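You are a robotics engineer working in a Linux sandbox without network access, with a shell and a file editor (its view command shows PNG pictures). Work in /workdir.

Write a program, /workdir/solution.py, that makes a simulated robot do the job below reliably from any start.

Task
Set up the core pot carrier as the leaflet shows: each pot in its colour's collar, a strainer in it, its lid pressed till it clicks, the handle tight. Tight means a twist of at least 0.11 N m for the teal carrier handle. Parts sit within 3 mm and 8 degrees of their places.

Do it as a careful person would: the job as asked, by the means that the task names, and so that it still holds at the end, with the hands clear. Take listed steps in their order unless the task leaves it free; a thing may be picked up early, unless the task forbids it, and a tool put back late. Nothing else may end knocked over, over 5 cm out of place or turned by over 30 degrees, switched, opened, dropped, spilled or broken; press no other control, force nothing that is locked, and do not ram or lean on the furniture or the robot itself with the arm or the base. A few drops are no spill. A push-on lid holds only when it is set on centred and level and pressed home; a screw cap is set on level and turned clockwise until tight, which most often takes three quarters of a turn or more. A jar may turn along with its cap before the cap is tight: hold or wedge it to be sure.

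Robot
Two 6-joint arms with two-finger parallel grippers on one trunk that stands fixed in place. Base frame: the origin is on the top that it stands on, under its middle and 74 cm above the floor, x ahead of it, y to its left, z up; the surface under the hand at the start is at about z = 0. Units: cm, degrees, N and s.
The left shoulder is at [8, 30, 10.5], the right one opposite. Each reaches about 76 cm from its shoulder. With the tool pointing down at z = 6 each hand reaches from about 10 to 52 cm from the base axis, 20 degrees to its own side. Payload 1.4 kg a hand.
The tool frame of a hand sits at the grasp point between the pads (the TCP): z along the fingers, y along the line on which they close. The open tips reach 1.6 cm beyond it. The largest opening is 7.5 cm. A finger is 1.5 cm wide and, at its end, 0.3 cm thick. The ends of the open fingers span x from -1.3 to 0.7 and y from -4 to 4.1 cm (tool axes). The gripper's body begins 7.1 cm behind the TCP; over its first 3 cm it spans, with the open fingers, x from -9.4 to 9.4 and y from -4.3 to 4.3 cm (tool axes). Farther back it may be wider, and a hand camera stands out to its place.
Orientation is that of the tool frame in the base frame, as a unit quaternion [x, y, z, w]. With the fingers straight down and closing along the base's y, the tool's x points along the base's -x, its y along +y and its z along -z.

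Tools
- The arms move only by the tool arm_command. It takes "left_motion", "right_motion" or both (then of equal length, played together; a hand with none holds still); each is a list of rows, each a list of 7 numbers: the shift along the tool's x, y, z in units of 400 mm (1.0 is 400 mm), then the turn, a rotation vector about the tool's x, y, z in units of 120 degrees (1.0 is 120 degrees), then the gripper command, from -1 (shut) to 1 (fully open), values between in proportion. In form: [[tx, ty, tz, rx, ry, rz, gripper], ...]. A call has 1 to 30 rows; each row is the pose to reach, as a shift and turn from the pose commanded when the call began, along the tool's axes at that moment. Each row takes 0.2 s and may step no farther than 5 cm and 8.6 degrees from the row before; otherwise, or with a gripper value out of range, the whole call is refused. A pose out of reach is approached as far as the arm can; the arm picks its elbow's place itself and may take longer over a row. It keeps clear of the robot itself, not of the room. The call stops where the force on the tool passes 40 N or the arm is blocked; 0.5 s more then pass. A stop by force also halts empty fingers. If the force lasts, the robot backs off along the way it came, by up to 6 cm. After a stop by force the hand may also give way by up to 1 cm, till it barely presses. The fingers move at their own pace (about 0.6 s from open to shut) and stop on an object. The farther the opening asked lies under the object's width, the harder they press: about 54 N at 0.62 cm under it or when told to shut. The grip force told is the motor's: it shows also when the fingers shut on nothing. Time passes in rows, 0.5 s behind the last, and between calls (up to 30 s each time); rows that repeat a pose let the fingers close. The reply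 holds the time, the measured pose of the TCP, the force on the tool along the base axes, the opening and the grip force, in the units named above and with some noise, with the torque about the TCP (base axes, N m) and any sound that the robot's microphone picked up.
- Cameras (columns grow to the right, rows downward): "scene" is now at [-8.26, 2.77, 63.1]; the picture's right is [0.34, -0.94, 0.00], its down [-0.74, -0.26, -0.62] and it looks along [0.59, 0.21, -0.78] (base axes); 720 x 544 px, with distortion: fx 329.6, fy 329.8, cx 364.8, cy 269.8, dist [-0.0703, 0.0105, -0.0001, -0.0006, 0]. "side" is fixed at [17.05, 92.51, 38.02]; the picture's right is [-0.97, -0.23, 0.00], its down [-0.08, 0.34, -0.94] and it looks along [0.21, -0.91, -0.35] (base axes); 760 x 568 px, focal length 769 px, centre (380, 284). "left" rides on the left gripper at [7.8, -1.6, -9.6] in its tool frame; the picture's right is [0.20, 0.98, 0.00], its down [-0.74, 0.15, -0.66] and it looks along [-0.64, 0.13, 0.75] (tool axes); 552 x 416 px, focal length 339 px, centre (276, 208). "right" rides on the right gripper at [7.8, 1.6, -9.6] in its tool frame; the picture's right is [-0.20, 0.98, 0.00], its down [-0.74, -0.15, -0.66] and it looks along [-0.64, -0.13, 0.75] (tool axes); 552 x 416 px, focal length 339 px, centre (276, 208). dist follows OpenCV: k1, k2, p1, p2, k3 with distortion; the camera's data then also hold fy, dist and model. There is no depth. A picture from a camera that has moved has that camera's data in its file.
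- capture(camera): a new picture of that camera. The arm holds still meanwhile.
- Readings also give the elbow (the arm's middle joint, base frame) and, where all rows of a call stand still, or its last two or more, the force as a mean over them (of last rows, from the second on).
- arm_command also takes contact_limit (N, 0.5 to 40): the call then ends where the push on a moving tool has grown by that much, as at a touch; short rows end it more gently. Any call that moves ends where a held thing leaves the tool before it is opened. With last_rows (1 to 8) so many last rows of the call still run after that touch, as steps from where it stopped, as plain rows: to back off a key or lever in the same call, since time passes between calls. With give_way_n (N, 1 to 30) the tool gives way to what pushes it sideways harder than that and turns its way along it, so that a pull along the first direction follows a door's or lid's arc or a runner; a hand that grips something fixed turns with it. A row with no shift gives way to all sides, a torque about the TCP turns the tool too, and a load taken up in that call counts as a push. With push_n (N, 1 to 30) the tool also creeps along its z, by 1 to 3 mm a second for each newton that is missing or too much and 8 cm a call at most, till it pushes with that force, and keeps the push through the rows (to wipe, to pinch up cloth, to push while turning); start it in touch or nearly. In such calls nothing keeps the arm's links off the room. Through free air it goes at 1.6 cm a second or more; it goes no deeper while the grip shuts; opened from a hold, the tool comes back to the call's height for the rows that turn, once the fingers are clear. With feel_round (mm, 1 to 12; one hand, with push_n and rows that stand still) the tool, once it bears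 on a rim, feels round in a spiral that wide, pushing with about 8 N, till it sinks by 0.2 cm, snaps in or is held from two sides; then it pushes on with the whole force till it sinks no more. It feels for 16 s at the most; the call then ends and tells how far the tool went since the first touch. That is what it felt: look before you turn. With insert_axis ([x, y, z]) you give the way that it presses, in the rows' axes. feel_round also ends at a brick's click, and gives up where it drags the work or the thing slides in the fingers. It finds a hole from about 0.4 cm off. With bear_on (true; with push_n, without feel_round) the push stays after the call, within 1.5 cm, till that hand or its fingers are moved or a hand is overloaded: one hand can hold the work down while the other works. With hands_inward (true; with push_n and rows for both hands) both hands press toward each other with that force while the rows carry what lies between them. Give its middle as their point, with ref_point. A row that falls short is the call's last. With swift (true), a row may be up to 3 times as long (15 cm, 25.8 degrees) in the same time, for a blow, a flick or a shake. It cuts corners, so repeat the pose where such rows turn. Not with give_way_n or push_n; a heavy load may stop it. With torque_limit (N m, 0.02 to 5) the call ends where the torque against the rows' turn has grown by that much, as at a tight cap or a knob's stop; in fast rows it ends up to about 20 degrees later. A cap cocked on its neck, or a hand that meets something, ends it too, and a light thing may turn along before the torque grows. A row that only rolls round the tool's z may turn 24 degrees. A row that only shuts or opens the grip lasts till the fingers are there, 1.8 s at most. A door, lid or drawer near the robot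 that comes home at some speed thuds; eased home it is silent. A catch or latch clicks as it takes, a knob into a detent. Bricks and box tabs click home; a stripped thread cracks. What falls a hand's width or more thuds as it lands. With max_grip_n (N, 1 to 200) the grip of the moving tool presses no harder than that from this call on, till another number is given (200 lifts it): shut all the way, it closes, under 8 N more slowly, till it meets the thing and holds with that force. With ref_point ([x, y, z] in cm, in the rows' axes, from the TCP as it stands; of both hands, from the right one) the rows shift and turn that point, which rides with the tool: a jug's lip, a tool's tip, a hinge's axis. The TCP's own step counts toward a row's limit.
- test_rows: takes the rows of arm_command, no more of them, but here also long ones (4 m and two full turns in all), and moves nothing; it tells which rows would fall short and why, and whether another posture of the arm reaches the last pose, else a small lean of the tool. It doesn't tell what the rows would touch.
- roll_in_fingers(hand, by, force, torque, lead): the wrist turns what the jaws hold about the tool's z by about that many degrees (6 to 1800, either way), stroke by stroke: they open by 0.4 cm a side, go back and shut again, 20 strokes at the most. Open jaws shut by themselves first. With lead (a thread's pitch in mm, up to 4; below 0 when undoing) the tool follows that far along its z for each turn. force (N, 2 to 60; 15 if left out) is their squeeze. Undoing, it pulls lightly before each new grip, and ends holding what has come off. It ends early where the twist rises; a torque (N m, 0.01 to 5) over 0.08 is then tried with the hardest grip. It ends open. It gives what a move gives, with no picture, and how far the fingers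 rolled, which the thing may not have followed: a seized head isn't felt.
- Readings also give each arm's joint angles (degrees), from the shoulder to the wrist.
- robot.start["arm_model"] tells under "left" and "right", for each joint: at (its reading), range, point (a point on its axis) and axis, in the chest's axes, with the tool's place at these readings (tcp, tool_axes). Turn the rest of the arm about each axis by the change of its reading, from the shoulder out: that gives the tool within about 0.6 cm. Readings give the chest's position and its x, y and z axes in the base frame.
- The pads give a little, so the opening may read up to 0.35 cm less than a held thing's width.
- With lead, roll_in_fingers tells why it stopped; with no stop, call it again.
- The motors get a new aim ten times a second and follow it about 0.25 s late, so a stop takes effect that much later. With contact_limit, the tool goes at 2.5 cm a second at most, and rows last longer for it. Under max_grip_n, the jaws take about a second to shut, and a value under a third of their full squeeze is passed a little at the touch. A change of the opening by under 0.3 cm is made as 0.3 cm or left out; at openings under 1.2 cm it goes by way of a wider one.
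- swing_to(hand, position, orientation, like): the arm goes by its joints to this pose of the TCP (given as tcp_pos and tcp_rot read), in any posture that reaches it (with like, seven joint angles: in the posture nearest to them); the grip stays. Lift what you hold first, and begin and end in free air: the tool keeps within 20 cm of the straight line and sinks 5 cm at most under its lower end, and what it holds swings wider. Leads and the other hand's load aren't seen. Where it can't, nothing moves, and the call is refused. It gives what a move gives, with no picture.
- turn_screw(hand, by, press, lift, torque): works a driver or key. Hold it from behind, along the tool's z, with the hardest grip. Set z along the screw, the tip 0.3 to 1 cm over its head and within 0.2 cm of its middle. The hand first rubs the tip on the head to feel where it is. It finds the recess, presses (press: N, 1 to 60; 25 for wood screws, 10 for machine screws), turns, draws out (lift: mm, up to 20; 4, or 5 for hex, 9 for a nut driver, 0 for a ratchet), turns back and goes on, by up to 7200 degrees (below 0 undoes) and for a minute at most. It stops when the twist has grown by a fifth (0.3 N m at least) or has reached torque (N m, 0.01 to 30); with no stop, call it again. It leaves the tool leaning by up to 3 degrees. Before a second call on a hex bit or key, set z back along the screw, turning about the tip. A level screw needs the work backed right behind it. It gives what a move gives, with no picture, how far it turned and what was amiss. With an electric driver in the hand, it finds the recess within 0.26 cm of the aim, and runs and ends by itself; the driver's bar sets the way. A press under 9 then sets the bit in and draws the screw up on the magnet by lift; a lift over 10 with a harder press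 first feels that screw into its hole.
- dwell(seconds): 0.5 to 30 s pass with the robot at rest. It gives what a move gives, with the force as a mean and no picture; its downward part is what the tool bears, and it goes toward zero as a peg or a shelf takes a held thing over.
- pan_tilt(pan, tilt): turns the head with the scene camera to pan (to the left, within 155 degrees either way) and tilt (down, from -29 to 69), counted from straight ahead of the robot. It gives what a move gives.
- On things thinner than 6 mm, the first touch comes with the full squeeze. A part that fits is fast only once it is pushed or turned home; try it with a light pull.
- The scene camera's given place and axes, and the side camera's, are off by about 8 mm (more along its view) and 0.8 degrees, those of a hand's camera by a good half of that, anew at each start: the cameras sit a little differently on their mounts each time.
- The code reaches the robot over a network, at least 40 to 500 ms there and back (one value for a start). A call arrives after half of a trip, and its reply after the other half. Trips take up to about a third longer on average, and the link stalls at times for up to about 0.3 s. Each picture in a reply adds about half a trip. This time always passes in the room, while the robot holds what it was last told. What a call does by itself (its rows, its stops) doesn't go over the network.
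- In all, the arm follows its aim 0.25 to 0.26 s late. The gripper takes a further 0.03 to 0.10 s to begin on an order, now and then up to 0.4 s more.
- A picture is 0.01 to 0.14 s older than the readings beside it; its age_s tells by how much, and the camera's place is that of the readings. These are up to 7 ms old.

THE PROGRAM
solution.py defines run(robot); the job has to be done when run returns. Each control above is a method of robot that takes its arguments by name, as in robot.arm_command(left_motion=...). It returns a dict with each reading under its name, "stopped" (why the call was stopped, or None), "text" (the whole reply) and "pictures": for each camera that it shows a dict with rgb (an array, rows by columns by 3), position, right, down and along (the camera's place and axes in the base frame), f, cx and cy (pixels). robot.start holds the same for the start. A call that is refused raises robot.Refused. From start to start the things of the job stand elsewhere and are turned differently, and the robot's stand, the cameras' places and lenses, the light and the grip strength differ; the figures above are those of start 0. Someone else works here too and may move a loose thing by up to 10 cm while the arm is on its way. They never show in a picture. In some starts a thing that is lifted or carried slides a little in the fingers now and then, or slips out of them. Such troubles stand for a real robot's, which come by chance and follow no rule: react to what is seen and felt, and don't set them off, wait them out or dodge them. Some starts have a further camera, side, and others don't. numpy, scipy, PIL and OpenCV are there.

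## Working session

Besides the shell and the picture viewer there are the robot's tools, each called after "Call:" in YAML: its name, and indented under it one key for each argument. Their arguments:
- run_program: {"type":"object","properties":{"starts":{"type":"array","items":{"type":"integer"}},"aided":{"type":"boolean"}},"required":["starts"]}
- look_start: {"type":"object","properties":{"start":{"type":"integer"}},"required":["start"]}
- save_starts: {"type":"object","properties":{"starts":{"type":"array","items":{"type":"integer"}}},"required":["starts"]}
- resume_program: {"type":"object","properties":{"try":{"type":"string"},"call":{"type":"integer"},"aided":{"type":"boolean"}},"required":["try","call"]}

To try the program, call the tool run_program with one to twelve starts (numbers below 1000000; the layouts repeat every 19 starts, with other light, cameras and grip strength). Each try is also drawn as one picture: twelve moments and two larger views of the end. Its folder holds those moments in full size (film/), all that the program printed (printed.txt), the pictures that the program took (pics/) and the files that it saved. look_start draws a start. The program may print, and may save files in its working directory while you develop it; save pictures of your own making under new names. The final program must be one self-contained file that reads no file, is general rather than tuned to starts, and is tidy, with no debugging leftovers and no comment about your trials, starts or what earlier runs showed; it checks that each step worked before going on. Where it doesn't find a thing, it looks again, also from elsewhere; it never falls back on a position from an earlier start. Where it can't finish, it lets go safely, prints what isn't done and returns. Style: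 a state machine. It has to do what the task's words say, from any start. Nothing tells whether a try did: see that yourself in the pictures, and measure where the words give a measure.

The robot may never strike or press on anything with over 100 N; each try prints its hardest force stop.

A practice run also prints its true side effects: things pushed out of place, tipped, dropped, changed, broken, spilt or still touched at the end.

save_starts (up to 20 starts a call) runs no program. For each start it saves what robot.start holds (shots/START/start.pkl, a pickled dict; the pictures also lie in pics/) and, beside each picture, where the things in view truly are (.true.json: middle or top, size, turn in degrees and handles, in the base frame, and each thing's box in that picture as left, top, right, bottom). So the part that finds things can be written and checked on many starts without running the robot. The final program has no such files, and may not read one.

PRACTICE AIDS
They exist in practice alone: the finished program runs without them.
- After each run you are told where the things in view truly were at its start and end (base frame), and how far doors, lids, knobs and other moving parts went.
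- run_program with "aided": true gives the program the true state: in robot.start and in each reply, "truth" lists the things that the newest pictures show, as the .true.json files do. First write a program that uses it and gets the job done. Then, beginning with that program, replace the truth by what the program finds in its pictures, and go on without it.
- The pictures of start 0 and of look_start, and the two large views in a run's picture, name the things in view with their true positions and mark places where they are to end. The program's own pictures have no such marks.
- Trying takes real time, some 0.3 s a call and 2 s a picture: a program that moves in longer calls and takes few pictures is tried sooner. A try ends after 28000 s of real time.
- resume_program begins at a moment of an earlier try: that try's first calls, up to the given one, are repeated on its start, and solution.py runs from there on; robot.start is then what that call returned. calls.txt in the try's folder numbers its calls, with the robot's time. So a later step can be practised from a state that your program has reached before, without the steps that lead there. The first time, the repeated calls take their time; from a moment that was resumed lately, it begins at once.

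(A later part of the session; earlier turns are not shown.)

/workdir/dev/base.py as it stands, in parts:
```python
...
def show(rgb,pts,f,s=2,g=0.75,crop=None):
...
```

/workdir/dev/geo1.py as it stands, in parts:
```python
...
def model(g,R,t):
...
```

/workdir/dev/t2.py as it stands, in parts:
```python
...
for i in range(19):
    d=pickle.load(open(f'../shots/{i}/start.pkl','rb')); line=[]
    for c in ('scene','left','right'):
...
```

```bash
mkdir -p /workdir/src; cd /workdir/src; cat > a_geometry.py <<'EOF'
import cv2
import numpy as np
from scipy.spatial.transform import Rotation

# Lengths are in cm and angles in degrees, except where a name or comment says otherwise.
UP = np.array([0.0, 0.0, 1.0])
COLOURS = ("red", "orange", "yellow", "green", "blue", "purple")  # clockwise round the disc
HUES = dict(red=0, orange=25, yellow=49, green=137, blue=218, purple=267, teal=184)

DISC_RADIUS, DISC_TOP, COLLAR_CIRCLE = 8.2, 1.31, 5.66
COLLAR_OUTER, COLLAR_INNER, COLLAR_TOP = 2.05, 1.70, 2.2
TRAY_TOP = 0.4
SHAPES = dict(pot=(1.6, 3.0, 1.38), strainer=(1.3, 3.5, 1.08), lid=(1.9, 1.8, 0.0))  # radius, height, bore
HANDLE = ((1.1, 0.0, 1.4), (0.65, 1.4, 6.3), (1.4, 6.3, 8.0))  # foot, stem, knob: radius, from, to
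HANDLE_LENGTH = HANDLE[2][2]


def unit(v):
    v = np.asarray(v, float)
    return v / np.maximum(np.linalg.norm(v, axis=-1, keepdims=True), 1e-12)


def wrap(angle):
    return (np.asarray(angle) + 180.0) % 360.0 - 180.0


def bearing(v):
    v = np.asarray(v)
    return np.degrees(np.arctan2(v[..., 1], v[..., 0]))


def heading(angle):
    a = np.radians(angle)
    return np.stack([np.cos(a), np.sin(a), np.zeros_like(a)], -1)


def span(a, b):
    """Horizontal distance."""
    return np.linalg.norm(np.asarray(a)[..., :2] - np.asarray(b)[..., :2], axis=-1)


def at_height(p, z):
    return np.array([p[0], p[1], z], float)


def angle_between(a, b):
    return float(np.degrees(np.arccos(np.clip(unit(a) @ unit(b), -1, 1))))


def ramp(x, low, high):
    return np.clip((x - low) / (high - low), 0.0, 1.0)


def about(axis, angle):
    """Rotation matrices about the base axis 0, 1 or 2."""
    a = np.radians(angle)
    i, j = (axis + 1) % 3, (axis + 2) % 3
    m = np.zeros(np.shape(a) + (3, 3))
    m[..., axis, axis] = 1
    m[..., i, i] = m[..., j, j] = np.cos(a)
    m[..., j, i] = np.sin(a)
    m[..., i, j] = -np.sin(a)
    return m


def turn(rotvec):
    return Rotation.from_rotvec(rotvec).as_matrix()


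def rotvec(matrix):
    return Rotation.from_matrix(matrix).as_rotvec()


def turn_onto(a, b):
    """The smallest rotation that takes direction a to direction b."""
    axis = np.cross(unit(a), unit(b))
    if np.linalg.norm(axis) < 1e-9:
        axis = np.cross(a, [0.6, 0.8, 0.1])
    return turn(unit(axis) * np.radians(angle_between(a, b)))


def pointing(yaw, lean):
    """Tool axes with a level closing line: fingers down, their tips swung by lean toward yaw."""
    return about(2, yaw) @ about(1, 180.0 - np.asarray(lean, float))


class Pose:
    """Axes (as columns) and origin of a frame."""

    def __init__(self, axes, origin):
        self.R, self.p = np.array(axes, float), np.array(origin, float)

    def __matmul__(self, other):
        return Pose(self.R @ other.R, self.R @ other.p + self.p)

    def __call__(self, points):
        return np.asarray(points) @ self.R.T + self.p

    def inverse(self):
        return Pose(self.R.T, -self.R.T @ self.p)

    def shifted(self, shift):
        return Pose(self.R, self.p + shift)

    def moved(self, step):
        """Shifted by step[:3] and turned about its origin by the rotation vector step[3:] (radians)."""
        return Pose(turn(step[3:]) @ self.R, self.p + step[:3])

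    def step_from(self, other):
        return np.r_[self.p - other.p, rotvec(self.R @ other.R.T)]

    @property
    def axis(self):
        return self.R[:, 2]


def upright(point, yaw=0.0):
    return Pose(about(2, yaw), point)


class Chain:
    """An arm's links. Its angles are: bearing of the arm's plane; slopes of upper arm, forearm and
    wrist link from the vertical; side lean and roll of the tool."""

    def __init__(self, model, chest):
        point, at = np.array(model["point"]) + chest, model["at"]
        axis, tool = np.array(model["axis"]), np.array(model["tool_axes"]).T
        wrist = point[5] + axis[5] * ((point[6] - point[5]) @ axis[5])
        self.base = at_height(point[0], 0.0)
        self.shoulder = (span(point[1], point[0]), point[1][2])
        self.links = np.linalg.norm([point[3] - point[1], point[4] - point[3], wrist - point[4]], axis=1)
        self.reach = tool.T @ (np.array(model["tcp"]) + chest - wrist)
        self.crook = at[1] + at[3] - angle_between(point[4] - point[3], UP)
        limits = np.array(model["range"])
        self.limits = np.array([np.sort(limits[0] * axis[0][2]), limits[1],
                                (self.crook + 14, limits[3][1]), limits[4], limits[5] - 90, limits[6]])

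    def joints(self, angles):
        """Places of shoulder, elbow, forearm's end and wrist."""
        out = heading(angles[..., 0])
        points = [self.base + out * self.shoulder[0] + UP * self.shoulder[1]]
        for k, length in enumerate(self.links):
            slope = np.radians(angles[..., k + 1, None])
            points.append(points[-1] + length * (out * np.sin(slope) + UP * np.cos(slope)))
        return points

    def forward(self, angles):
        R = about(2, angles[..., 0]) @ about(1, angles[..., 3]) @ about(0, angles[..., 4]) @ about(2, angles[..., 5])
        return R, self.joints(angles)[3] + R @ self.reach

    def inverse(self, R, p):
        wrist = p - R @ self.reach - self.base
        swing = bearing(wrist)
        M = about(2, -swing) @ R
        slope = np.arctan2(M[..., 0, 2], M[..., 2, 2]) % (2 * np.pi)
        out = np.hypot(wrist[..., 0], wrist[..., 1]) - self.shoulder[0] - self.links[2] * np.sin(slope)
        up = wrist[..., 2] - self.shoulder[1] - self.links[2] * np.cos(slope)
        far, (l1, l2) = np.hypot(out, up), self.links[:2]
        line = np.arctan2(out, up)
        upper = line - np.arccos(np.clip((far ** 2 + l1 ** 2 - l2 ** 2) / (2 * far * l1), -1, 1))
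        fore = line + np.arccos(np.clip((far ** 2 + l2 ** 2 - l1 ** 2) / (2 * far * l2), -1, 1))
        side, roll = -np.arcsin(np.clip(M[..., 1, 2], -1, 1)), np.arctan2(M[..., 1, 0], M[..., 1, 1])
        return np.stack([swing, *np.degrees([upper, fore, slope, side, roll])], -1)

    def margin(self, angles):
        """How far the nearest joint is from its end."""
        q = angles.copy()
        q[..., 2] += self.crook - angles[..., 1]
        q[..., 3] -= self.crook + angles[..., 2]
        return np.minimum(q - self.limits[:, 0], self.limits[:, 1] - q).min(-1)
EOF
cat > b_vision.py <<'EOF'
# ---------------------------------------------------------------------------------------------- seeing

TABLE_TINT = np.array([0.195, 0.055])  # log of green over red and of green over blue
FINGER = np.array([(0.65, 0, 1.6), (-0.65, 0, 1.6), (0.65, 0.3, 1.6), (-0.65, 0.3, 1.6), (0.7, 0.8, 0), (-2.0, 0, 0),
                   (0.8, 2.2, -2.5), (-4.4, 0, -2.0), (0.9, 3.4, -4.8), (0.9, 0, -4.8), (-9.4, 0, -4.6)])


class Balance:
    """Keeps a camera's colour gains, taken from the table top whenever enough of it is in view."""

    def __init__(self):
        self.gains = np.ones(3, np.float32)

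    def __call__(self, rgb):
        pixels = cv2.GaussianBlur(rgb, (0, 0), 1.5)[::3, ::3].reshape(-1, 3) + 1
        tint = np.log(pixels[:, 1:2] / pixels[:, ::2])
        table = (abs(tint.mean(1) - 0.14) < 0.06) & (abs(tint[:, 0] - tint[:, 1] - 0.14) < 0.28) & (pixels[:, 1] > 90)
        if table.mean() > 0.04:
            middle = np.median(tint[table], 0)
            for _ in range(4):
                near = table & (np.linalg.norm(tint - middle, axis=1) < 0.05)
                middle = tint[near].mean(0) if near.any() else middle
            if near.mean() > 0.03:
                cast = middle - TABLE_TINT
                self.gains = np.float32(np.exp([cast[0], 0, cast[1]]) * 180 / np.percentile(pixels[near, 1], 80))
        return rgb * self.gains


class View:
    """A picture with the believed pose of its camera."""

    def __init__(self, picture, pose, balance):
        self.pose = pose
        self.focal = np.array([picture["f"], picture.get("fy", picture["f"])])
        self.centre = np.array([picture["cx"], picture["cy"]]) - 0.5
        self.lens = np.array(picture.get("dist", np.zeros(5)), float)
        rgb = balance(np.asarray(picture["rgb"], np.float32))
        self.rgb = cv2.GaussianBlur(rgb, (0, 0), 0.7)
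        self.hsv = cv2.split(cv2.cvtColor(cv2.GaussianBlur(rgb, (0, 0), 1.0) / 255, cv2.COLOR_RGB2HSV))
        self.clear = np.ones(rgb.shape[:2], np.float32)
        self.maps = {}

    def project(self, points):
        q = (np.asarray(points) - self.pose.p) @ self.pose.R
        xy = np.clip(q[..., :2] / np.maximum(q[..., 2:], 0.1), -2, 2)
        r2 = np.sum(xy * xy, -1, keepdims=True)
        return xy * (1 + r2 * (self.lens[0] + r2 * self.lens[1])) * self.focal + self.centre

    def rays(self, pixels):
        xy = seen = (np.asarray(pixels, float) - self.centre) / self.focal
        for _ in range(8):
            r2 = np.sum(xy * xy, -1, keepdims=True)
            xy = seen / (1 + r2 * (self.lens[0] + r2 * self.lens[1]))
        return unit(np.concatenate([xy, np.ones_like(xy[..., :1])], -1)) @ self.pose.R.T

    def on_level(self, pixels, z):
        """Where the rays through the pixels meet the level z."""
        rays = self.rays(pixels)
        return self.pose.p + rays * (z - self.pose.p[2]) / np.minimum(rays[..., 2:], -1e-3)

    def blind(self, points, margin=3):
        """Marks what the hull of the points covers as not to be trusted."""
        hull = cv2.convexHull(np.round(self.project(points)).astype(np.int32))
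        cv2.fillConvexPoly(self.clear, hull, 0)
        cv2.polylines(self.clear, [hull], True, 0, 2 * margin)

    @staticmethod
    def sample(image, pixels):
        flat = np.float32(pixels).reshape(-1, 2)
        grid = np.resize(flat, (len(flat) // 512 + 1, 512, 2))
        values = cv2.remap(image, grid, None, cv2.INTER_LINEAR, borderMode=cv2.BORDER_CONSTANT)
        return values.reshape((-1,) + image.shape[2:])[:len(flat)].reshape(np.shape(pixels)[:-1] + image.shape[2:])

    def like(self, stuff):
        """For each pixel, from 0 to 1, how much it looks like the stuff."""
        if stuff not in self.maps:
            hue, sat, val = self.hsv

            def tone(middle, inner, outer):
                return ramp(abs(wrap(hue - middle)), outer, inner)

            if stuff in HUES:
                width = dict(red=9, orange=8, yellow=9, teal=10, blue=12).get(stuff, 18)
                found = tone(HUES[stuff], width, width + 7) * ramp(sat, 0.28, 0.42) * ramp(sat * val, 0.03, 0.06)
            elif stuff == "lid":
                found = tone(205, 14, 24) * ramp(sat, 0.09, 0.15) * ramp(sat, 0.55, 0.42) * ramp(val, 0.17, 0.26)
            elif stuff == "strainer":
                found = ramp(sat, 0.16, 0.10) * ramp(val, 0.26, 0.38)
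            elif stuff == "disc":
                found = ramp(sat, 0.13, 0.07) * ramp(val, 0.3, 0.45)
            elif stuff == "table":
                found = tone(158, 22, 35) * ramp(sat, 0.07, 0.12) * ramp(sat, 0.42, 0.32) * ramp(val, 0.22, 0.32)
            elif stuff == "tray":
                found = ramp(sat * val, 0.09, 0.05) * ramp(val, 0.40, 0.32)
            elif stuff == "cloth":
                found = tone(335, 14, 22) * ramp(sat, 0.14, 0.22) * ramp(sat, 0.7, 0.6)
            else:
                found = np.maximum(self.like("table"), self.like("tray"))
            self.maps[stuff] = np.float32(found)
        return self.maps[stuff]


class Drum:
    """A cylinder along the z of its frame; with a bore it is open at the top."""

    def __init__(self, stuff, radius, low, high, bore=0.0, middle=(0, 0), through=False, weight=1.0):
        self.stuff, self.radius, self.low, self.high, self.bore = stuff, radius, low, high, bore
        self.middle, self.through, self.weight = np.array([middle[0], middle[1], 0.0]), through, weight

    def hides(self, points, eye):
        """Which points it covers as seen from eye, all in its own frame."""
        start, way = points - self.middle, eye - points
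        a = np.sum(way[:, :2] ** 2, 1) + 1e-9
        b = np.sum(start[:, :2] * way[:, :2], 1)
        square = b * b - a * (np.sum(start[:, :2] ** 2, 1) - self.radius ** 2)
        root, rise = np.sqrt(np.maximum(square, 0)), np.where(abs(way[:, 2]) < 1e-6, 1e-6, way[:, 2])
        ends = (np.array([[self.low], [self.high]]) - start[:, 2]) / rise
        enter = np.maximum(np.maximum((-b - root) / a, ends.min(0)), 0.002)
        return (square > 0) & (enter < np.minimum(np.minimum((-b + root) / a, ends.max(0)), 1))

    def edges(self, eye):
        """Points on its visible edges, their tangents, the ways out of it, and which are creases."""
        ring = heading(np.arange(0, 360, 7.5 if self.radius < 5 else 4))
        along = np.cross(UP, ring)
        sight = eye - self.middle
        near_z, far_z = (self.high, self.low) if sight[2] > (self.low + self.high) / 2 else (self.low, self.high)
        capped = not self.low < sight[2] < self.high
        facing = (ring @ sight - self.radius) / np.linalg.norm(sight - UP * near_z)
        end = UP * np.sign(near_z - far_z)
        parts = [(ring * self.radius + UP * far_z, along, ring - end, facing > 0.04, False),
                 (ring * self.radius + UP * near_z, along, ring + end, (facing < -0.04) & capped, False),
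                 (ring * self.radius + UP * near_z, along, ring - end, (facing > 0.2) & capped, True),
                 (ring * self.radius + UP * near_z, along, ring + end, (facing > 0.04) & (not capped), False)]
        if self.bore and near_z == self.high and capped:
            parts.append((ring * self.bore + UP * self.high, along, -ring, facing > 0.25, not self.through))
            if self.through:
                parts.append((ring * self.bore + UP * self.low, along, -ring, facing < -0.3, False))
            else:
                parts.append((ring * self.bore + UP * self.high, along, -ring, facing <= 0.25, True))
        away = np.hypot(sight[0], sight[1])
        if away > 1.2 * self.radius and self.high - self.low > 1:
            levels = np.arange(self.low + 0.2, self.high - 0.1, 0.2)[:, None] * UP
            for sign in (-1, 1):
                out = np.tile(heading(bearing(sight) + sign * np.degrees(np.arccos(self.radius / away))), (len(levels), 1))
                parts.append((out * self.radius + levels, out * 0 + UP, out, np.ones(len(out), bool), False))
        points, tangents, outs = (np.vstack([part[k][part[3]] for part in parts]) for k in range(3))
        return points + self.middle, tangents, outs, np.concatenate([np.full(part[3].sum(), part[4]) for part in parts])


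class Fit:
    """A pose found in a picture, what the picture tells about it, and how much of the outline bore it out."""

    def __init__(self, pose, information, hits, count):
        self.pose, self.information, self.hits, self.count = pose, information, hits, count
        self.support = hits / max(count, 1)


def visible_edges(view, drums, pose, screens):
    """The edge samples of drums at pose that neither they nor the screens (drum, pose) hide."""
    eye, rows = pose.inverse()(view.pose.p), []
    for drum in drums:
        if drum.weight:
            points, tangents, outs, crease = drum.edges(eye)
            keep = np.ones(len(points), bool)
            for other in drums:
                if other is not drum and not other.through:
                    keep &= ~other.hides(points + 0.03 * outs, eye)
            rows.append((points[keep], tangents[keep], outs[keep], crease[keep],
                         np.full(keep.sum(), drum.stuff, object), np.full(keep.sum(), drum.weight)))
    points, tangents, outs, crease, stuff, weight = (np.concatenate(column) for column in zip(*rows))
    world = pose(points)
    pixels = view.project(world)
    along = unit(view.project(world + 0.01 * tangents @ pose.R.T) - pixels)
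    normals = np.stack([-along[:, 1], along[:, 0]], 1)
    normals *= np.sign(np.sum(normals * (view.project(world + 0.01 * outs @ pose.R.T) - pixels), 1))[:, None]
    keep = np.minimum(view.sample(view.clear, pixels + 3 * normals), view.sample(view.clear, pixels - 3 * normals)) > 0.99
    for drum, place in screens:
        keep &= ~drum.hides(place.inverse()(world), place.inverse()(view.pose.p))
    return points[keep], pixels[keep], normals[keep], crease[keep], stuff[keep], weight[keep]


def search_edges(view, pixels, normals, crease, stuff, reach):
    """Looks along each normal for its edge; gives the offsets in pixels and how sure each is."""
    steps = np.arange(-reach - 3, reach + 3.01, 0.5)
    lines = pixels[:, None] + steps[:, None] * normals[:, None]
    colour, likeness = view.sample(view.rgb, lines), np.zeros(lines.shape[:2], np.float32)
    for name in set(stuff):
        likeness[stuff == name] = view.sample(view.like(name), lines[stuff == name])
    change = (colour[:, 4:-8] + colour[:, 5:-7] - colour[:, 7:-5] - colour[:, 8:-4]) / 2
    inside = np.maximum(likeness[:, 1:-11], likeness[:, 3:-9])
    outside = np.minimum(likeness[:, 11:-1], likeness[:, 12:])
    strength = np.where(crease[:, None], np.maximum(change.sum(2), 0) * 0.58, np.linalg.norm(change, axis=2))
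    plain = crease | (stuff == "strainer")
    merit = strength * (0.1 + inside * np.where(plain[:, None], 1.0, 1.0 - 0.8 * outside))
    steps = steps[6:-6]
    merit *= np.exp(-0.5 * (steps / reach) ** 2) * (view.sample(view.clear, lines[:, 6:-6]) > 0.99)
    merit[:, 1:-1] *= (strength[:, 1:-1] >= strength[:, :-2]) & (strength[:, 1:-1] > strength[:, 2:])
    best, row = merit[:, 1:-1].argmax(1) + 1, np.arange(len(pixels))
    before, peak, after = strength[row, best - 1], strength[row, best], strength[row, best + 1]
    offset = steps[best] + np.clip(0.25 * (before - after) / np.minimum(before - 2 * peak + after, -1e-6), -0.5, 0.5)
    return offset, ramp(merit[row, best], 2.0, 9.0)


def pose_slopes(view, world, pivot):
    """How the pixels of points move with a step of the frame at pivot that carries them."""
    pixels = view.project(world)
    by_shift = np.stack([(view.project(world + 1e-3 * e) - pixels) / 1e-3 for e in np.eye(3)], -1)
    return np.concatenate([by_shift, np.cross((world - pivot)[:, None], by_shift)], -1)


def spread(shift, tilt):
    """A covariance for steps of a pose."""
    return np.diag(np.r_[np.broadcast_to(shift, 3), np.radians(np.broadcast_to(tilt, 3))] ** 2)


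def fit_outline(view, drums, prior, doubt, screens=(), reaches=(7, 5, 3, 2.5, 2), start=None):
    """Moves the drums from prior (doubt is its covariance) till their edges lie on the picture's."""
    pose, stiffness = start or prior, np.linalg.inv(doubt)
    for reach in reaches:
        points, pixels, normals, crease, stuff, weight = visible_edges(view, drums, pose, screens)
        if len(points) < 12:
            return Fit(pose, np.zeros((6, 6)), 0, len(points))
        offset, sure = search_edges(view, pixels, normals, crease, stuff, reach)
        targets, width = pixels + offset[:, None] * normals, max(0.7, 0.3 * reach)
        for _ in range(4):
            world = pose(points)
            miss = np.sum((targets - view.project(world)) * normals, 1)
            slopes = np.einsum("ni,nij->nj", normals, pose_slopes(view, world, pose.p))
            weights = weight * sure / (1 + (miss / width) ** 2) ** 2 / max(1.0, width) ** 2
            information = slopes.T @ (slopes * weights[:, None])
            pull = slopes.T @ (weights * miss) - stiffness @ pose.step_from(prior)
            pose = pose.moved(np.linalg.solve(information + stiffness, pull))
    return Fit(pose, information, float(np.sum(sure * (abs(miss) < 1.2))), len(points))


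def template_score(view, places, samples, stuff):
    """Mean likeness of the samples (toward the camera, across, up) round each place, and the share in view."""
    toward = heading(bearing(view.pose.p - places))
    frames = np.stack([toward, np.cross(UP, toward), toward * 0 + UP], 1)
    pixels = view.project(places[:, None] + np.asarray(samples, float) @ frames)
    clear = view.sample(view.clear, pixels)
    return (view.sample(view.like(stuff), pixels) * clear).sum(1) / np.maximum(clear.sum(1), 1), clear.mean(1)


def arc(radius, z, first=0, last=330, step=30):
    return heading(np.arange(first, last + 1, step)) * radius + UP * z


def collar_offset(colour):
    return heading(-60.0 * COLOURS.index(colour)) * COLLAR_CIRCLE


def part_drums(kind, colour=None):
    if kind == "handle":
        return [Drum("teal", *piece) for piece in HANDLE]
    radius, height, bore = SHAPES[kind]
    return [Drum(colour or kind, radius, 0, height, bore)]


SEAT = dict(pot=DISC_TOP, strainer=DISC_TOP + 0.25, lid=DISC_TOP + 2.2, handle=DISC_TOP)  # height of a part's foot


def carrier_drums(filled):
    """The disc with what it holds; filled tells for each colour the kinds that are in place."""
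    drums = [Drum("disc", DISC_RADIUS, DISC_TOP - 0.01, DISC_TOP, through=True, weight=0.4)]
    for colour in COLOURS:
        middle, has = collar_offset(colour), filled[colour]
        drums.append(Drum(colour, COLLAR_OUTER, DISC_TOP, COLLAR_TOP, 0 if has else COLLAR_INNER, middle, not has))
        pot_top = SEAT["pot"] + SHAPES["pot"][1]
        if "lid" in has:
            drums.append(Drum(colour, SHAPES["pot"][0], COLLAR_TOP, SEAT["lid"], 0, middle, weight=0.3))
            drums.append(Drum("lid", SHAPES["lid"][0], SEAT["lid"], SEAT["lid"] + SHAPES["lid"][1], 0, middle, weight=0.4))
        elif "pot" in has:
            drums.append(Drum(colour, SHAPES["pot"][0], COLLAR_TOP, pot_top, SHAPES["pot"][2], middle, weight=0.4))
            if "strainer" in has:
                radius, height, bore = SHAPES["strainer"]
                drums.append(Drum("strainer", radius, pot_top, SEAT["strainer"] + height, bore, middle, weight=0.2))
    return drums


def search_disc(view, filled, around, extent):
    """Finds the ring of colours near a place. Gives its rough pose, its score and the collars' places."""
    step = 0.3
    ticks = np.arange(-extent - 8, extent + 8, step)
    grid = np.stack(np.meshgrid(ticks + around[0], ticks + around[1], [0.0], indexing="ij"), -1)[:, :, 0]
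    maps = []
    for colour in COLOURS:
        tinted = cv2.dilate(view.like(colour), np.ones((25, 25), np.uint8))
        near = view.sample(tinted, view.project(grid + heading(bearing(view.pose.p - grid)) * 1.9 + UP * 2)) > 0.5
        near |= view.sample(tinted, view.project(grid + UP * 3)) > 0.5
        if filled[colour]:
            inner = np.vstack([arc(1.9, 2.2, -90, 90), arc(2.05, 1.7, -60, 60), arc(1.6, 2.7, -60, 60)])
            outer = np.vstack([arc(2.7, DISC_TOP, -90, 90), arc(1.0, SEAT["lid"] + 1.8)[:12 * ("lid" in filled[colour])]])
            if "lid" not in filled[colour]:
                inner = np.vstack([inner, arc(1.5, SEAT["pot"] + 3, -90, 90)])
                outer = np.vstack([outer, arc(2.2, SEAT["pot"] + 3, 120, 240)])
        else:
            inner = np.vstack([arc(1.88, COLLAR_TOP), arc(2.05, 1.75, -60, 60)])
            outer = np.vstack([arc(0.5, 1.75), arc(2.7, DISC_TOP, -90, 90), arc(2.7, COLLAR_TOP, 90, 270)])
        score = np.zeros(grid.shape[:2], np.float32)
        if near.any():
            found, share = template_score(view, grid[near], inner, colour)
            spill = template_score(view, grid[near], outer, colour)[0]
            score[near] = np.maximum(found - 1.5 * spill, 0) * ramp(share, 0.15, 0.7)
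        maps.append(cv2.GaussianBlur(score, (0, 0), 0.7))
    wide = [cv2.GaussianBlur(cv2.dilate(m, np.ones((3, 3), np.uint8)), (0, 0), 1.0) for m in maps]
    pad, best = int(7 / step), (-1, None)
    for yaw in np.arange(0.0, 360, 3):
        shifts = [np.round((about(2, yaw) @ collar_offset(c))[:2] / step).astype(int) + pad for c in COLOURS]
        size = len(ticks) - 2 * pad
        total = sum(m[i:i + size, j:j + size] for m, (i, j) in zip(wide, shifts))
        i, j = np.unravel_index(total.argmax(), total.shape)
        if total[i, j] > best[0]:
            best = (float(total[i, j]), upright(grid[i + pad, j + pad], yaw))
    collars = {}
    for colour, score in zip(COLOURS, maps):
        score = score * (span(grid, best[1](collar_offset(colour))) < 1.3)
        if score.max() > 0.3:
            top = score > 0.85 * score.max()
            collars[colour] = np.average(grid[top], 0, score[top])
    return best[1], best[0], collars


def pose_from_collars(view, collars, prior, doubt, start):
    """The disc's pose that puts its collars where they were seen."""
    pose, stiffness = start, np.linalg.inv(doubt)
    points = np.array([collar_offset(c) for c in collars]) + 2 * UP
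    targets = view.project(np.array(list(collars.values())) + 2 * UP)
    for _ in range(6):
        miss = targets - view.project(pose(points))
        slopes = pose_slopes(view, pose(points), pose.p).reshape(-1, 6)
        weights = np.repeat(1 / (9 + np.sum(miss ** 2, 1) / 4), 2)
        pull = slopes.T @ (weights * miss.ravel()) - stiffness @ pose.step_from(prior)
        pose = pose.moved(np.linalg.solve(slopes.T @ (slopes * weights[:, None]) + stiffness, pull))
    return pose
EOF
cd ../dev; cat > lib.py <<'EOF'
import glob as _g
for _f in sorted(_g.glob('/workdir/src/[a-y]_*.py')): exec(compile(open(_f).read(),_f,'exec'))
import pickle, json, time
from base import show
np.set_printoptions(precision=3,suppress=True,linewidth=170)
def campose(p):
    u,s,vt=np.linalg.svd(np.array([p['right'],p['down'],p['along']],float).T); return Pose(u@vt,p['position'])
def toolpose(rd,side): return Pose(Rotation.from_quat(rd[side+'_tcp_rot']).as_matrix(),rd[side+'_tcp_pos'])
def drawfit(view,rgb,items,s=1,screens=()):
    return show(rgb,[visible_edges(view,d,p,screens)[1] for d,p in items],None,s)
def sheet(ims,f,cols=3):
    ims=list(ims)
    while len(ims)%cols: ims.append(ims[0]*0)
    cv2.imwrite(f,np.vstack([np.hstack(ims[i:i+cols]) for i in range(0,len(ims),cols)]))
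EOF
cat > t3.py <<'EOF'
from lib import *
empty={c:set() for c in COLOURS}; out={}; ims=[]
for s in (1,6,13,8):
    L=pickle.load(open(f'../runs/004_start{s}/log.pkl','rb')); st=L[0][1]
    D=[t for t in st['truth'] if 'disc' in t['name']][0]; true=upright(at_height(D['centre'],0),D['yaw']+90)
    bal={'left':Balance(),'right':Balance()}; rows=[]
    for e in L:
        if e[0]=='cap' and e[2] in('disc','finger','tray'):
            side=e[1]; p=e[4]['pictures'][side]; v=View(p,campose(p),bal[side]); T=toolpose(e[3],side); w=e[3][side+'_gripper_width']
            if e[2]=='tray': continue
            for sg in (1,-1): v.blind(T((FINGER+[0,w/2,0])*[1,sg,1]),10)
            t0=time.time(); rough,sc,col=search_disc(v,empty,true.p,6); t1=time.time()
            if len(col)<3: print(s,'few',len(col),sc); continue
            dbt=spread([3,3,1.5],[5,5,20])
            f=fit_outline(v,carrier_drums(empty),rough,dbt,start=pose_from_collars(v,col,rough,dbt,rough))
            d=f.pose.step_from(true)
            if f.support<0.85 or len(rows)<2: print(s,side,'%.2f'%sc,len(col),'sup %.2f %d'%(f.support,f.count),d[:3],np.degrees(d[3:]),'%.2f %.2f'%(t1-t0,time.time()-t1))
            rows.append(dict(side=side,cam=v.pose,tool=T,fit=f.pose,info=f.information,sup=f.support,q=e[3][side+'_joint angles']))
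            if len(rows) in(1,11,24): ims.append(drawfit(v,p['rgb'],[(carrier_drums(empty),f.pose)]))
    out[s]=(st['arm_model'],st['chest position'],true,rows)
    for side in('left','right'):
        ch=Chain(st['arm_model'][side],np.array(st['chest position'])); 
        if s==1: print(ch.links,ch.reach,ch.crook,ch.shoulder,ch.limits.T)
pickle.dump(out,open('../tmp/cal.pkl','wb')); sheet(ims[:9],'../tmp/a.png')
EOF
python3 t3.py
```

```text
1 right 1.91 3 sup 0.97 343 [ 0.082  0.6   -0.555] [ 0.688  0.236 -1.102] 0.04 0.02
1 right 2.77 5 sup 0.98 509 [-0.027  0.388 -0.564] [ 0.39   0.158 -1.173] 0.04 0.02
[26.403 25.223  7.405] [ 4.399 -0.003 16.631] 13.767540889566149 (np.float64(2.000099997500125), np.float64(10.5)) [[-173.     -88.      27.768  -88.     -88.    -118.   ]
 [ 148.     118.     175.      88.      88.     118.   ]]
[26.404 25.224  7.409] [ 4.398 -0.007 16.622] 13.767862855702845 (np.float64(2.000099997500125), np.float64(10.5)) [[-148.     -88.      27.768  -88.     -88.    -118.   ]
 [ 173.     118.     175.      88.      88.     118.   ]]
6 left 3.22 6 sup 0.85 710 [ 0.268 -0.226 -0.659] [-0.338  0.592 -1.217] 0.04 0.02
6 left 2.58 5 sup 0.98 541 [ 0.118 -0.009 -0.464] [-0.493  0.749 -1.115] 0.04 0.02
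13 right 4.04 6 sup 0.86 726 [ 0.224 -0.671 -0.109] [-1.031  0.105 -0.623] 0.04 0.02
13 right 3.09 5 sup 0.97 516 [ 0.098 -0.61   0.385] [-1.028  0.006 -0.462] 0.04 0.02
8 few 0 0.0
8 right 2.61 5 sup 0.96 560 [ 0.352 -0.919 -0.383] [-1.842  3.257  3.747] 0.04 0.02
8 right 2.84 5 sup 0.94 513 [ 0.611 -0.764 -0.163] [-1.507  3.428  3.81 ] 0.04 0.02
```

```bash
cd /workdir/dev; cat > t4.py <<'EOF'
from lib import *
from scipy.optimize import least_squares
out=pickle.load(open('../tmp/cal.pkl','rb'))
def torques(ch,a):
    j=ch.joints(a); R,p=ch.forward(a); out=heading(a[0]); ax=np.cross(UP,out); x6=about(2,a[0])@about(1,a[3])[:,0]
    hand=p+R@[-4.4,0,-9]; 
    ms=[(0.8,(j[0]+j[1])/2,0),(0.6,j[1],0),(0.6,(j[1]+j[2])/2,1),(0.4,j[2],1),(0.7,j[3],2),(0.65,hand,3)]
    def tq(o,axis,k): return sum(m*np.cross(x-o,-UP)@axis for m,x,l in ms if l>=k)*0.098
    return np.array([tq(j[0],ax,0),tq(j[1],ax,1),tq(j[2],ax,2),tq(j[3],x6,3)])
for s,(am,chest,true,rows) in out.items():
    side=rows[0]['side']; rows=[r for r in rows if r['side']==side and r['sup']>0.7]
    ch=Chain(am[side],np.array(chest))
    M=[r['tool'].inverse()@r['cam'] for r in rows]; mount=Pose(Rotation.from_matrix([m.R for m in M]).mean().as_matrix(),np.mean([m.p for m in M],0))
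    for r in rows:
        T=r['cam']@mount.inverse(); r['a']=ch.inverse(T.R,T.p); r['tq']=torques(ch,r['a'])
    print('==',s,side,len(rows),mount.p,np.std([m.p for m in M],0),mount.R[:,2])
    def model(x,r):
        d=x[:6].copy(); d[1:5]+=x[6:10]*r['tq']; d[1:4]=np.cumsum(d[1:4])
        cam=Pose(*ch.forward(r['a']+d))@mount.moved(x[10:16])
        disc=upright(true.p+[x[16],x[17],0],bearing(true.R[:,0])+x[18])
        rel=r['cam'].inverse()@r['fit']; rel=Pose(rel.R,rel.p*(1+x[19]))
        return (cam@rel).step_from(disc)
    for name,sg,sc in (('off',1e-4,1e-6),('off+sag',1.0,1e-6),('+scale',1.0,0.03)):
        pri=np.r_[[3]*6,[sg]*4,[.3]*3,[.006]*3,.03,.03,.3,sc]
        def res(x): return np.concatenate([model(x,r)/np.r_[[.03]*3,[.002]*3] for r in rows]+[x/pri])
        z=least_squares(res,np.zeros(20)); E=np.array([model(z.x,r) for r in rows]); E[:,3:]=np.degrees(E[:,3:])
        print(name,'rms',E.std(0),'off',z.x[:6].round(1),'sag',z.x[6:10].round(2),'mnt',z.x[10:13].round(2),np.degrees(z.x[13:16]).round(1),'sc %.3f'%z.x[19])
    if s in (1,6):
        for r,e in list(zip(rows,E))[:19]: print('   ',r['a'].round(0),e.round(2))
EOF
python3 t4.py
```

```text
== 1 right 24 [ 7.782  1.541 -9.616] [0.054 0.045 0.021] [-0.642 -0.134  0.755]
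off rms [0.052 0.057 0.033 0.104 0.088 0.118] off [ 0.2  0.1  0.1 -0.1 -0.1 -1.3] sag [-0.  0.  0.  0.] mnt [ 0.06 -0.28 -0.59] [ 0.4 -0.   0.1] sc -0.000
off+sag rms [0.03  0.056 0.031 0.076 0.075 0.115] off [ 0.2 -0.2 -1.9  0.5 -0.1 -1.3] sag [0.04 0.29 0.22 1.9 ] mnt [ 0.07 -0.28 -0.3 ] [ 0.4 -0.1  0.1] sc -0.000
+scale rms [0.026 0.057 0.022 0.078 0.069 0.115] off [ 0.2 -0.1 -1.   0.3 -0.1 -1.3] sag [0.02 0.16 0.24 1.9 ] mnt [-0.01 -0.29 -0.27] [ 0.4 -0.1  0.1] sc -0.007
    [ 27. -13.  72. 160.   1.   0.] [ 0.   -0.   -0.02  0.02 -0.01 -0.04]
    [ 27.   1.  89. 175.   0.   0.] [ 0.02 -0.01 -0.02  0.02 -0.02  0.03]
    [ 27.  11. 100. 180.   0.   0.] [ 0.02 -0.03 -0.02  0.08  0.04 -0.05]
    [ 32.  11. 100. 180.   0.   5.] [-0.04  0.08  0.01  0.07  0.05  0.08]
    [ 27.  11. 100. 180.   0.   0.] [ 0.03 -0.03  0.01  0.14  0.03 -0.01]
    [ 22.  11. 100. 180.   0.  -5.] [ 0.01 -0.1  -0.03 -0.12  0.04 -0.12]
    [ 27.  11. 100. 180.   0.  -0.] [-0.04  0.06  0.01  0.12  0.06  0.19]
    [ 27.  12. 104. 180.   0.  -0.] [-0.04  0.12 -0.04  0.19 -0.    0.21]
    [ 27.  12. 101. 180.   0.  -0.] [-0.07  0.06  0.01  0.1   0.08  0.2 ]
    [ 27. -11.  99. 165.   0.  -0.] [ 0.03 -0.04  0.03  0.04 -0.04 -0.2 ]
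    [ 27. -21.  97. 150.   0.   0.] [-0.02 -0.02  0.01  0.09  0.19 -0.08]
    [ 27.  -6.  98. 168.  -9. -39.] [ 0.01  0.08 -0.02  0.08  0.01  0.1 ]
    [ 27.   0.  98. 177. -14. -80.] [ 0.02 -0.02  0.02 -0.   -0.01  0.05]
    [ 35.   4.  99. 180.  -0. -72.] [-0.01  0.03  0.04 -0.08 -0.16  0.08]
    [ 33.   9.  98. 180.  -0. -35.] [ 0.02 -0.1   0.03 -0.03 -0.01 -0.17]
    [ 27.  -6.  98. 169.   9.  39.] [ 0.03 -0.06  0.02 -0.05 -0.09 -0.19]
    [ 27.   1.  98. 177.  15.  80.] [-0.    0.06  0.02 -0.11  0.06 -0.01]
    [ 19.   4.  99. 180.   0.  72.] [ 0.   -0.06 -0.03 -0.03  0.13 -0.13]
    [ 27. -16.  89. 170.   0.   0.] [-0.01  0.05 -0.02 -0.01 -0.03  0.08]
== 6 left 24 [ 7.809 -1.619 -9.709] [0.022 0.018 0.022] [-0.644  0.134  0.754]
off rms [0.075 0.062 0.053 0.073 0.109 0.15 ] off [-0.4  0.2  0.4 -0.7 -1.  -0.3] sag [0. 0. 0. 0.] mnt [ 0.17 -0.25 -0.68] [ 0.2 -0.3  0.1] sc -0.000
off+sag rms [0.061 0.056 0.04  0.073 0.129 0.146] off [-0.4 -0.9 -0.5  0.1 -1.  -0.3] sag [0.08 0.09 0.83 2.34] mnt [ 0.16 -0.25 -0.18] [ 0.2 -0.4  0.1] sc -0.000
+scale rms [0.035 0.064 0.025 0.057 0.109 0.146] off [-0.4 -0.5  1.4 -0.6 -1.  -0.3] sag [ 0.03 -0.15  0.48  2.08] mnt [ 0.   -0.21 -0.15] [ 0.2 -0.3  0.1] sc -0.016
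    [-26. -13.  72. 160.   0.   0.] [-0.02 -0.04 -0.02  0.03 -0.11 -0.06]
    [-27.  21.  86. 175.   0.  -0.] [-0.01 -0.09  0.   -0.04 -0.04 -0.15]
    [-27.  30.  93. 180.   0.  -0.] [ 0.05 -0.02 -0.02 -0.11  0.07 -0.  ]
    [-23.  31.  92. 180.  -0.   4.] [-0.08  0.06 -0.   -0.09  0.25 -0.08]
    [-27.  31.  92. 180.   0.   0.] [-0.04 -0.1   0.02 -0.05  0.1  -0.16]
    [-31.  31.  92. 179.   0.  -4.] [-0.   -0.11  0.03 -0.08  0.01 -0.1 ]
    [-27.  31.  93. 180.   0.  -1.] [ 0.04 -0.01  0.01 -0.04  0.07 -0.  ]
    [-27.  31.  96. 180.   0.  -1.] [-0.01 -0.05  0.02 -0.03  0.06 -0.06]
    [-27.  31.  93. 180.   0.  -0.] [-0.03  0.07  0.04 -0.02  0.19  0.04]
    [-27.   8. 100. 165.   0.  -0.] [ 0.01  0.05  0.   -0.02 -0.03  0.16]
    [-27.  -1. 101. 150.  -0.  -0.] [0.02 0.09 0.01 0.15 0.   0.28]
    [-27.  13.  96. 168.  -9. -39.] [ 0.06  0.05 -0.    0.05  0.02  0.14]
    [-27.  19.  94. 177. -15. -80.] [ 0.   -0.04 -0.04 -0.06  0.17 -0.05]
    [-20.  22.  94. 179.  -0. -74.] [ 0.03  0.   -0.07  0.02  0.13  0.  ]
    [-22.  29.  91. 180.   0. -36.] [-0.06 -0.11 -0.03 -0.08  0.07 -0.29]
    [-27.  13.  97. 169.   9.  39.] [-0.04 -0.09  0.03 -0.04 -0.03 -0.14]
    [-27.  19.  94. 177.  15.  79.] [ 0.01  0.01  0.02  0.05  0.03 -0.25]
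    [-33.  23.  94. 180.   1.  74.] [-0.03 -0.01  0.04 -0.02  0.13 -0.2 ]
    [-27.   3.  91. 170.   0.   0.] [ 0.04  0.07 -0.01  0.   -0.11  0.16]
== 13 right 24 [ 7.788  1.568 -9.618] [0.033 0.036 0.019] [-0.643 -0.132  0.754]
off rms [0.063 0.051 0.06  0.107 0.072 0.096] off [ 0.1  0.2  0.4 -1.1 -0.7 -0.2] sag [ 0. -0.  0.  0.] mnt [-0.12 -0.06  0.08] [-0.2 -0.   0. ] sc -0.000
off+sag rms [0.047 0.05  0.036 0.068 0.09  0.092] off [ 0.1 -1.7  0.6 -0.5 -0.7 -0.2] sag [ 0.1  -0.02  0.87  2.72] mnt [-0.15 -0.06  0.63] [-0.2 -0.   0. ] sc -0.000
+scale rms [0.035 0.047 0.025 0.058 0.083 0.092] off [ 0.1 -1.3  1.4 -0.8 -0.7 -0.2] sag [ 0.07 -0.1   0.49  2.65] mnt [-0.26 -0.07  0.68] [-0.2 -0.   0. ] sc -0.012
== 8 right 23 [ 7.749  1.649 -9.619] [0.044 0.059 0.022] [-0.643 -0.134  0.754]
off rms [0.064 0.095 0.134 0.183 0.077 0.11 ] off [ 1.2 -2.6  1.5 -2.8 -0.1  4.1] sag [ 0. -0.  0.  0.] mnt [ 0.72  0.13 -0.4 ] [0.  0.2 0. ] sc -0.000
off+sag rms [0.065 0.115 0.058 0.104 0.231 0.126] off [ 0.9 -4.   2.5 -1.3 -0.5  3.7] sag [ 0.4  -0.35  2.05  2.17] mnt [0.71 0.21 0.2 ] [ 0.4 -0.2  0. ] sc -0.000
+scale rms [0.038 0.048 0.071 0.094 0.166 0.123] off [ 0.6 -4.3  5.5 -4.6 -0.4  4. ] sag [ 0.33 -0.23  1.89  2.17] mnt [-0.09  0.16 -0.04] [ 0.4 -0.1  0. ] sc -0.067
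```

```bash
cd /workdir/dev; sed -i 's/^DISC_RADIUS, DISC_TOP, COLLAR_CIRCLE = .*/DISC_RADIUS, DISC_TOP, COLLAR_CIRCLE = 8.11, 1.3, 5.6/; s/^COLLAR_OUTER, COLLAR_INNER, COLLAR_TOP = .*/COLLAR_OUTER, COLLAR_INNER, COLLAR_TOP = 2.03, 1.69, 2.2/' ../src/a_geometry.py; cat > t5.py <<'EOF'
from lib import *
from scipy.optimize import least_squares
class Tips:
    stuff,weight,through='tray',1.0,True
    def __init__(s,outline,w): s.o=np.array(outline,float); s.w=w
    def edges(s,eye):
        P=[];T=[];O=[]
        for sg in (1,-1):
            o=(s.o+[0,s.w/2,0])*[1,sg,1]
            for k,(n,out) in enumerate(((10,(0,sg,0)),(10,(0,sg,0)),(4,(1,0,1)),(5,(0,-sg,0)),(10,(0,-sg,0)),(10,(0,-sg,0)))):
                u=(np.arange(n)+0.5)/n if k!=2 else np.linspace(0.3,0.7,n)
                P.append(o[k]+u[:,None]*(o[k+1]-o[k])); T.append(np.tile(unit(o[k+1]-o[k]),(n,1))); O.append(np.tile(out,(n,1)))
        P=np.vstack(P); return P,np.vstack(T),np.vstack(O).astype(float),np.zeros(len(P),bool)
def outline(g): return [(g[0],g[1],-1.5),(g[2],g[3],0.0),(g[4],g[5],1.6),(g[4],0,1.6),(g[6],0,1.6),(g[7],g[9],0.0),(g[8],g[10],-1.5)]
g=np.array([0.7,1.5,0.65,0.75,0.55,0.25,-0.6,-2.0,-3.7,0,0]); g0=g.copy()
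data=[]
for i in range(19):
    d=pickle.load(open(f'../shots/{i}/start.pkl','rb'))
    for side in('left','right'):
        p=d['pictures'][side]; mount=toolpose(d,side).inverse()@campose(p)
        data.append([View(p,mount,Balance()),d[side+'_gripper_width'],upright([0,0,0]),p,i,side])
for side in('left','right'):
    M=[d[0].pose for d in data if d[5]==side]; print(np.mean([m.p for m in M],0),np.std([m.p for m in M],0),Rotation.from_matrix([m.R for m in M]).mean().as_matrix().T.ravel())
I=upright([0,0,0]); dbt=spread(0.3,0.3)
for it in range(5):
    obs=[]
    for d in data:
        v,w=d[:2]; sh=[Tips(outline(g),w)]
        f=fit_outline(v,sh,I,dbt,reaches=(20,12,7,4,3,2) if it<3 else (3,2),start=None if it<3 else d[2]); d[2]=f.pose
        pts,px,nn,cr,stf,wt=visible_edges(v,sh,f.pose,()); off,sure=search_edges(v,px,nn,cr,stf,3)
        obs.append((px+off[:,None]*nn,nn,sure,f.support))
    def res(z):
        out=[(z[:11]-g0)/0.5]
        for k,(d,o) in enumerate(zip(data,obs)):
            x=z[11+6*k:17+6*k]; P=Tips(outline(z[:11]),d[1]).edges(None)[0]
            out+=[np.sum((d[0].project(I.moved(x)(P))-o[0])*o[1],1)*o[2]*(o[3]>0.5), x/np.r_[[.3]*3,[.005]*3]*0.5]
        return np.concatenate(out)
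    z=np.r_[g,np.concatenate([d[2].step_from(I) for d in data])]
    from scipy.sparse import lil_matrix
    n=len(res(z)); S=lil_matrix((n,len(z))); S[:,:11]=1; per=(n-11)//len(data)
    for k in range(len(data)): S[11+per*k:11+per*(k+1),11+6*k:17+6*k]=1
    r=least_squares(res,z,loss='soft_l1',f_scale=0.5,jac_sparsity=S,x_scale='jac',max_nfev=30); g=r.x[:11]
    X=r.x[11:].reshape(-1,6); print(g,np.median(abs(r.fun)),X.mean(0),X.std(0))
    for d,x in zip(data,X): d[2]=I.moved(x)
print(np.round([o[3] for o in obs],2)); print(X[:4],X[12],X[27],X[17])
ims=[show(d[3]['rgb'],[visible_edges(d[0],[Tips(outline(g),d[1])],d[2],())[1]],None,2,0.6,(120,110,440,270)) for d in data[2:8]]
sheet(ims,'../tmp/a.png',2)
EOF
python3 t5.py
```

```text
[ 7.823 -1.619 -9.723] [0.028 0.03  0.023] [ 0.203  0.979  0.    -0.738  0.153 -0.657 -0.643  0.133  0.754]
[ 7.834  1.634 -9.616] [0.072 0.07  0.017] [-0.203  0.979  0.    -0.738 -0.153 -0.657 -0.643 -0.134  0.754]
[ 0.728  1.37   0.436  0.77   0.452  0.229 -0.675 -2.106 -3.354  0.019  0.074] 0.0 [-0.013 -0.032  0.004  0.    -0.    -0.001] [0.108 0.082 0.192 0.003 0.002 0.002]
[ 0.634  1.617  0.518  0.532  0.5    0.284 -0.603 -2.036 -3.425  0.012  0.117] 0.04882635052950479 [-0.002 -0.026 -0.067 -0.     0.    -0.001] [0.369 0.213 0.417 0.003 0.003 0.004]
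[ 0.635  1.627  0.474  0.598  0.524  0.274 -0.594 -2.059 -3.471  0.019  0.132] 0.059548352945789584 [-0.006 -0.043 -0.047  0.     0.    -0.   ] [0.375 0.243 0.431 0.004 0.002 0.004]
[ 0.574  1.759  0.422  0.65   0.538  0.275 -0.588 -2.099 -3.548  0.03   0.153] 0.06818337488858456 [-0.016 -0.042 -0.053  0.001  0.     0.   ] [0.377 0.244 0.432 0.005 0.002 0.004]
[ 0.599  1.74   0.379  0.692  0.55   0.276 -0.585 -2.135 -3.616  0.04   0.171] 0.07531007702664473 [-0.023 -0.042 -0.058  0.001  0.     0.   ] [0.378 0.246 0.433 0.007 0.003 0.004]
[0.72 0.78 0.81 0.68 0.8  0.68 0.81 0.68 0.81 0.61 0.81 0.68 0.71 0.8  0.81 0.78 0.81 0.2  0.81 0.81 0.81 0.74 0.81 0.13 0.81 0.21 0.02 0.67 0.81 0.84 0.77 0.81 0.81
 0.85 0.8  0.63 0.81 0.62]
[[ 0.338  0.031  0.134  0.013  0.003  0.003]
 [ 0.503  0.228 -0.711 -0.004  0.     0.003]
 [-0.372 -0.131  0.037  0.005  0.001 -0.001]
 [ 0.032  0.266  0.266 -0.005  0.002  0.001]] [ 0.053  0.192  0.017  0.018  0.005 -0.003] [ 0.247  0.006 -0.699 -0.003  0.001 -0.003] [-0. -0. -0. -0. -0.  0.]
```

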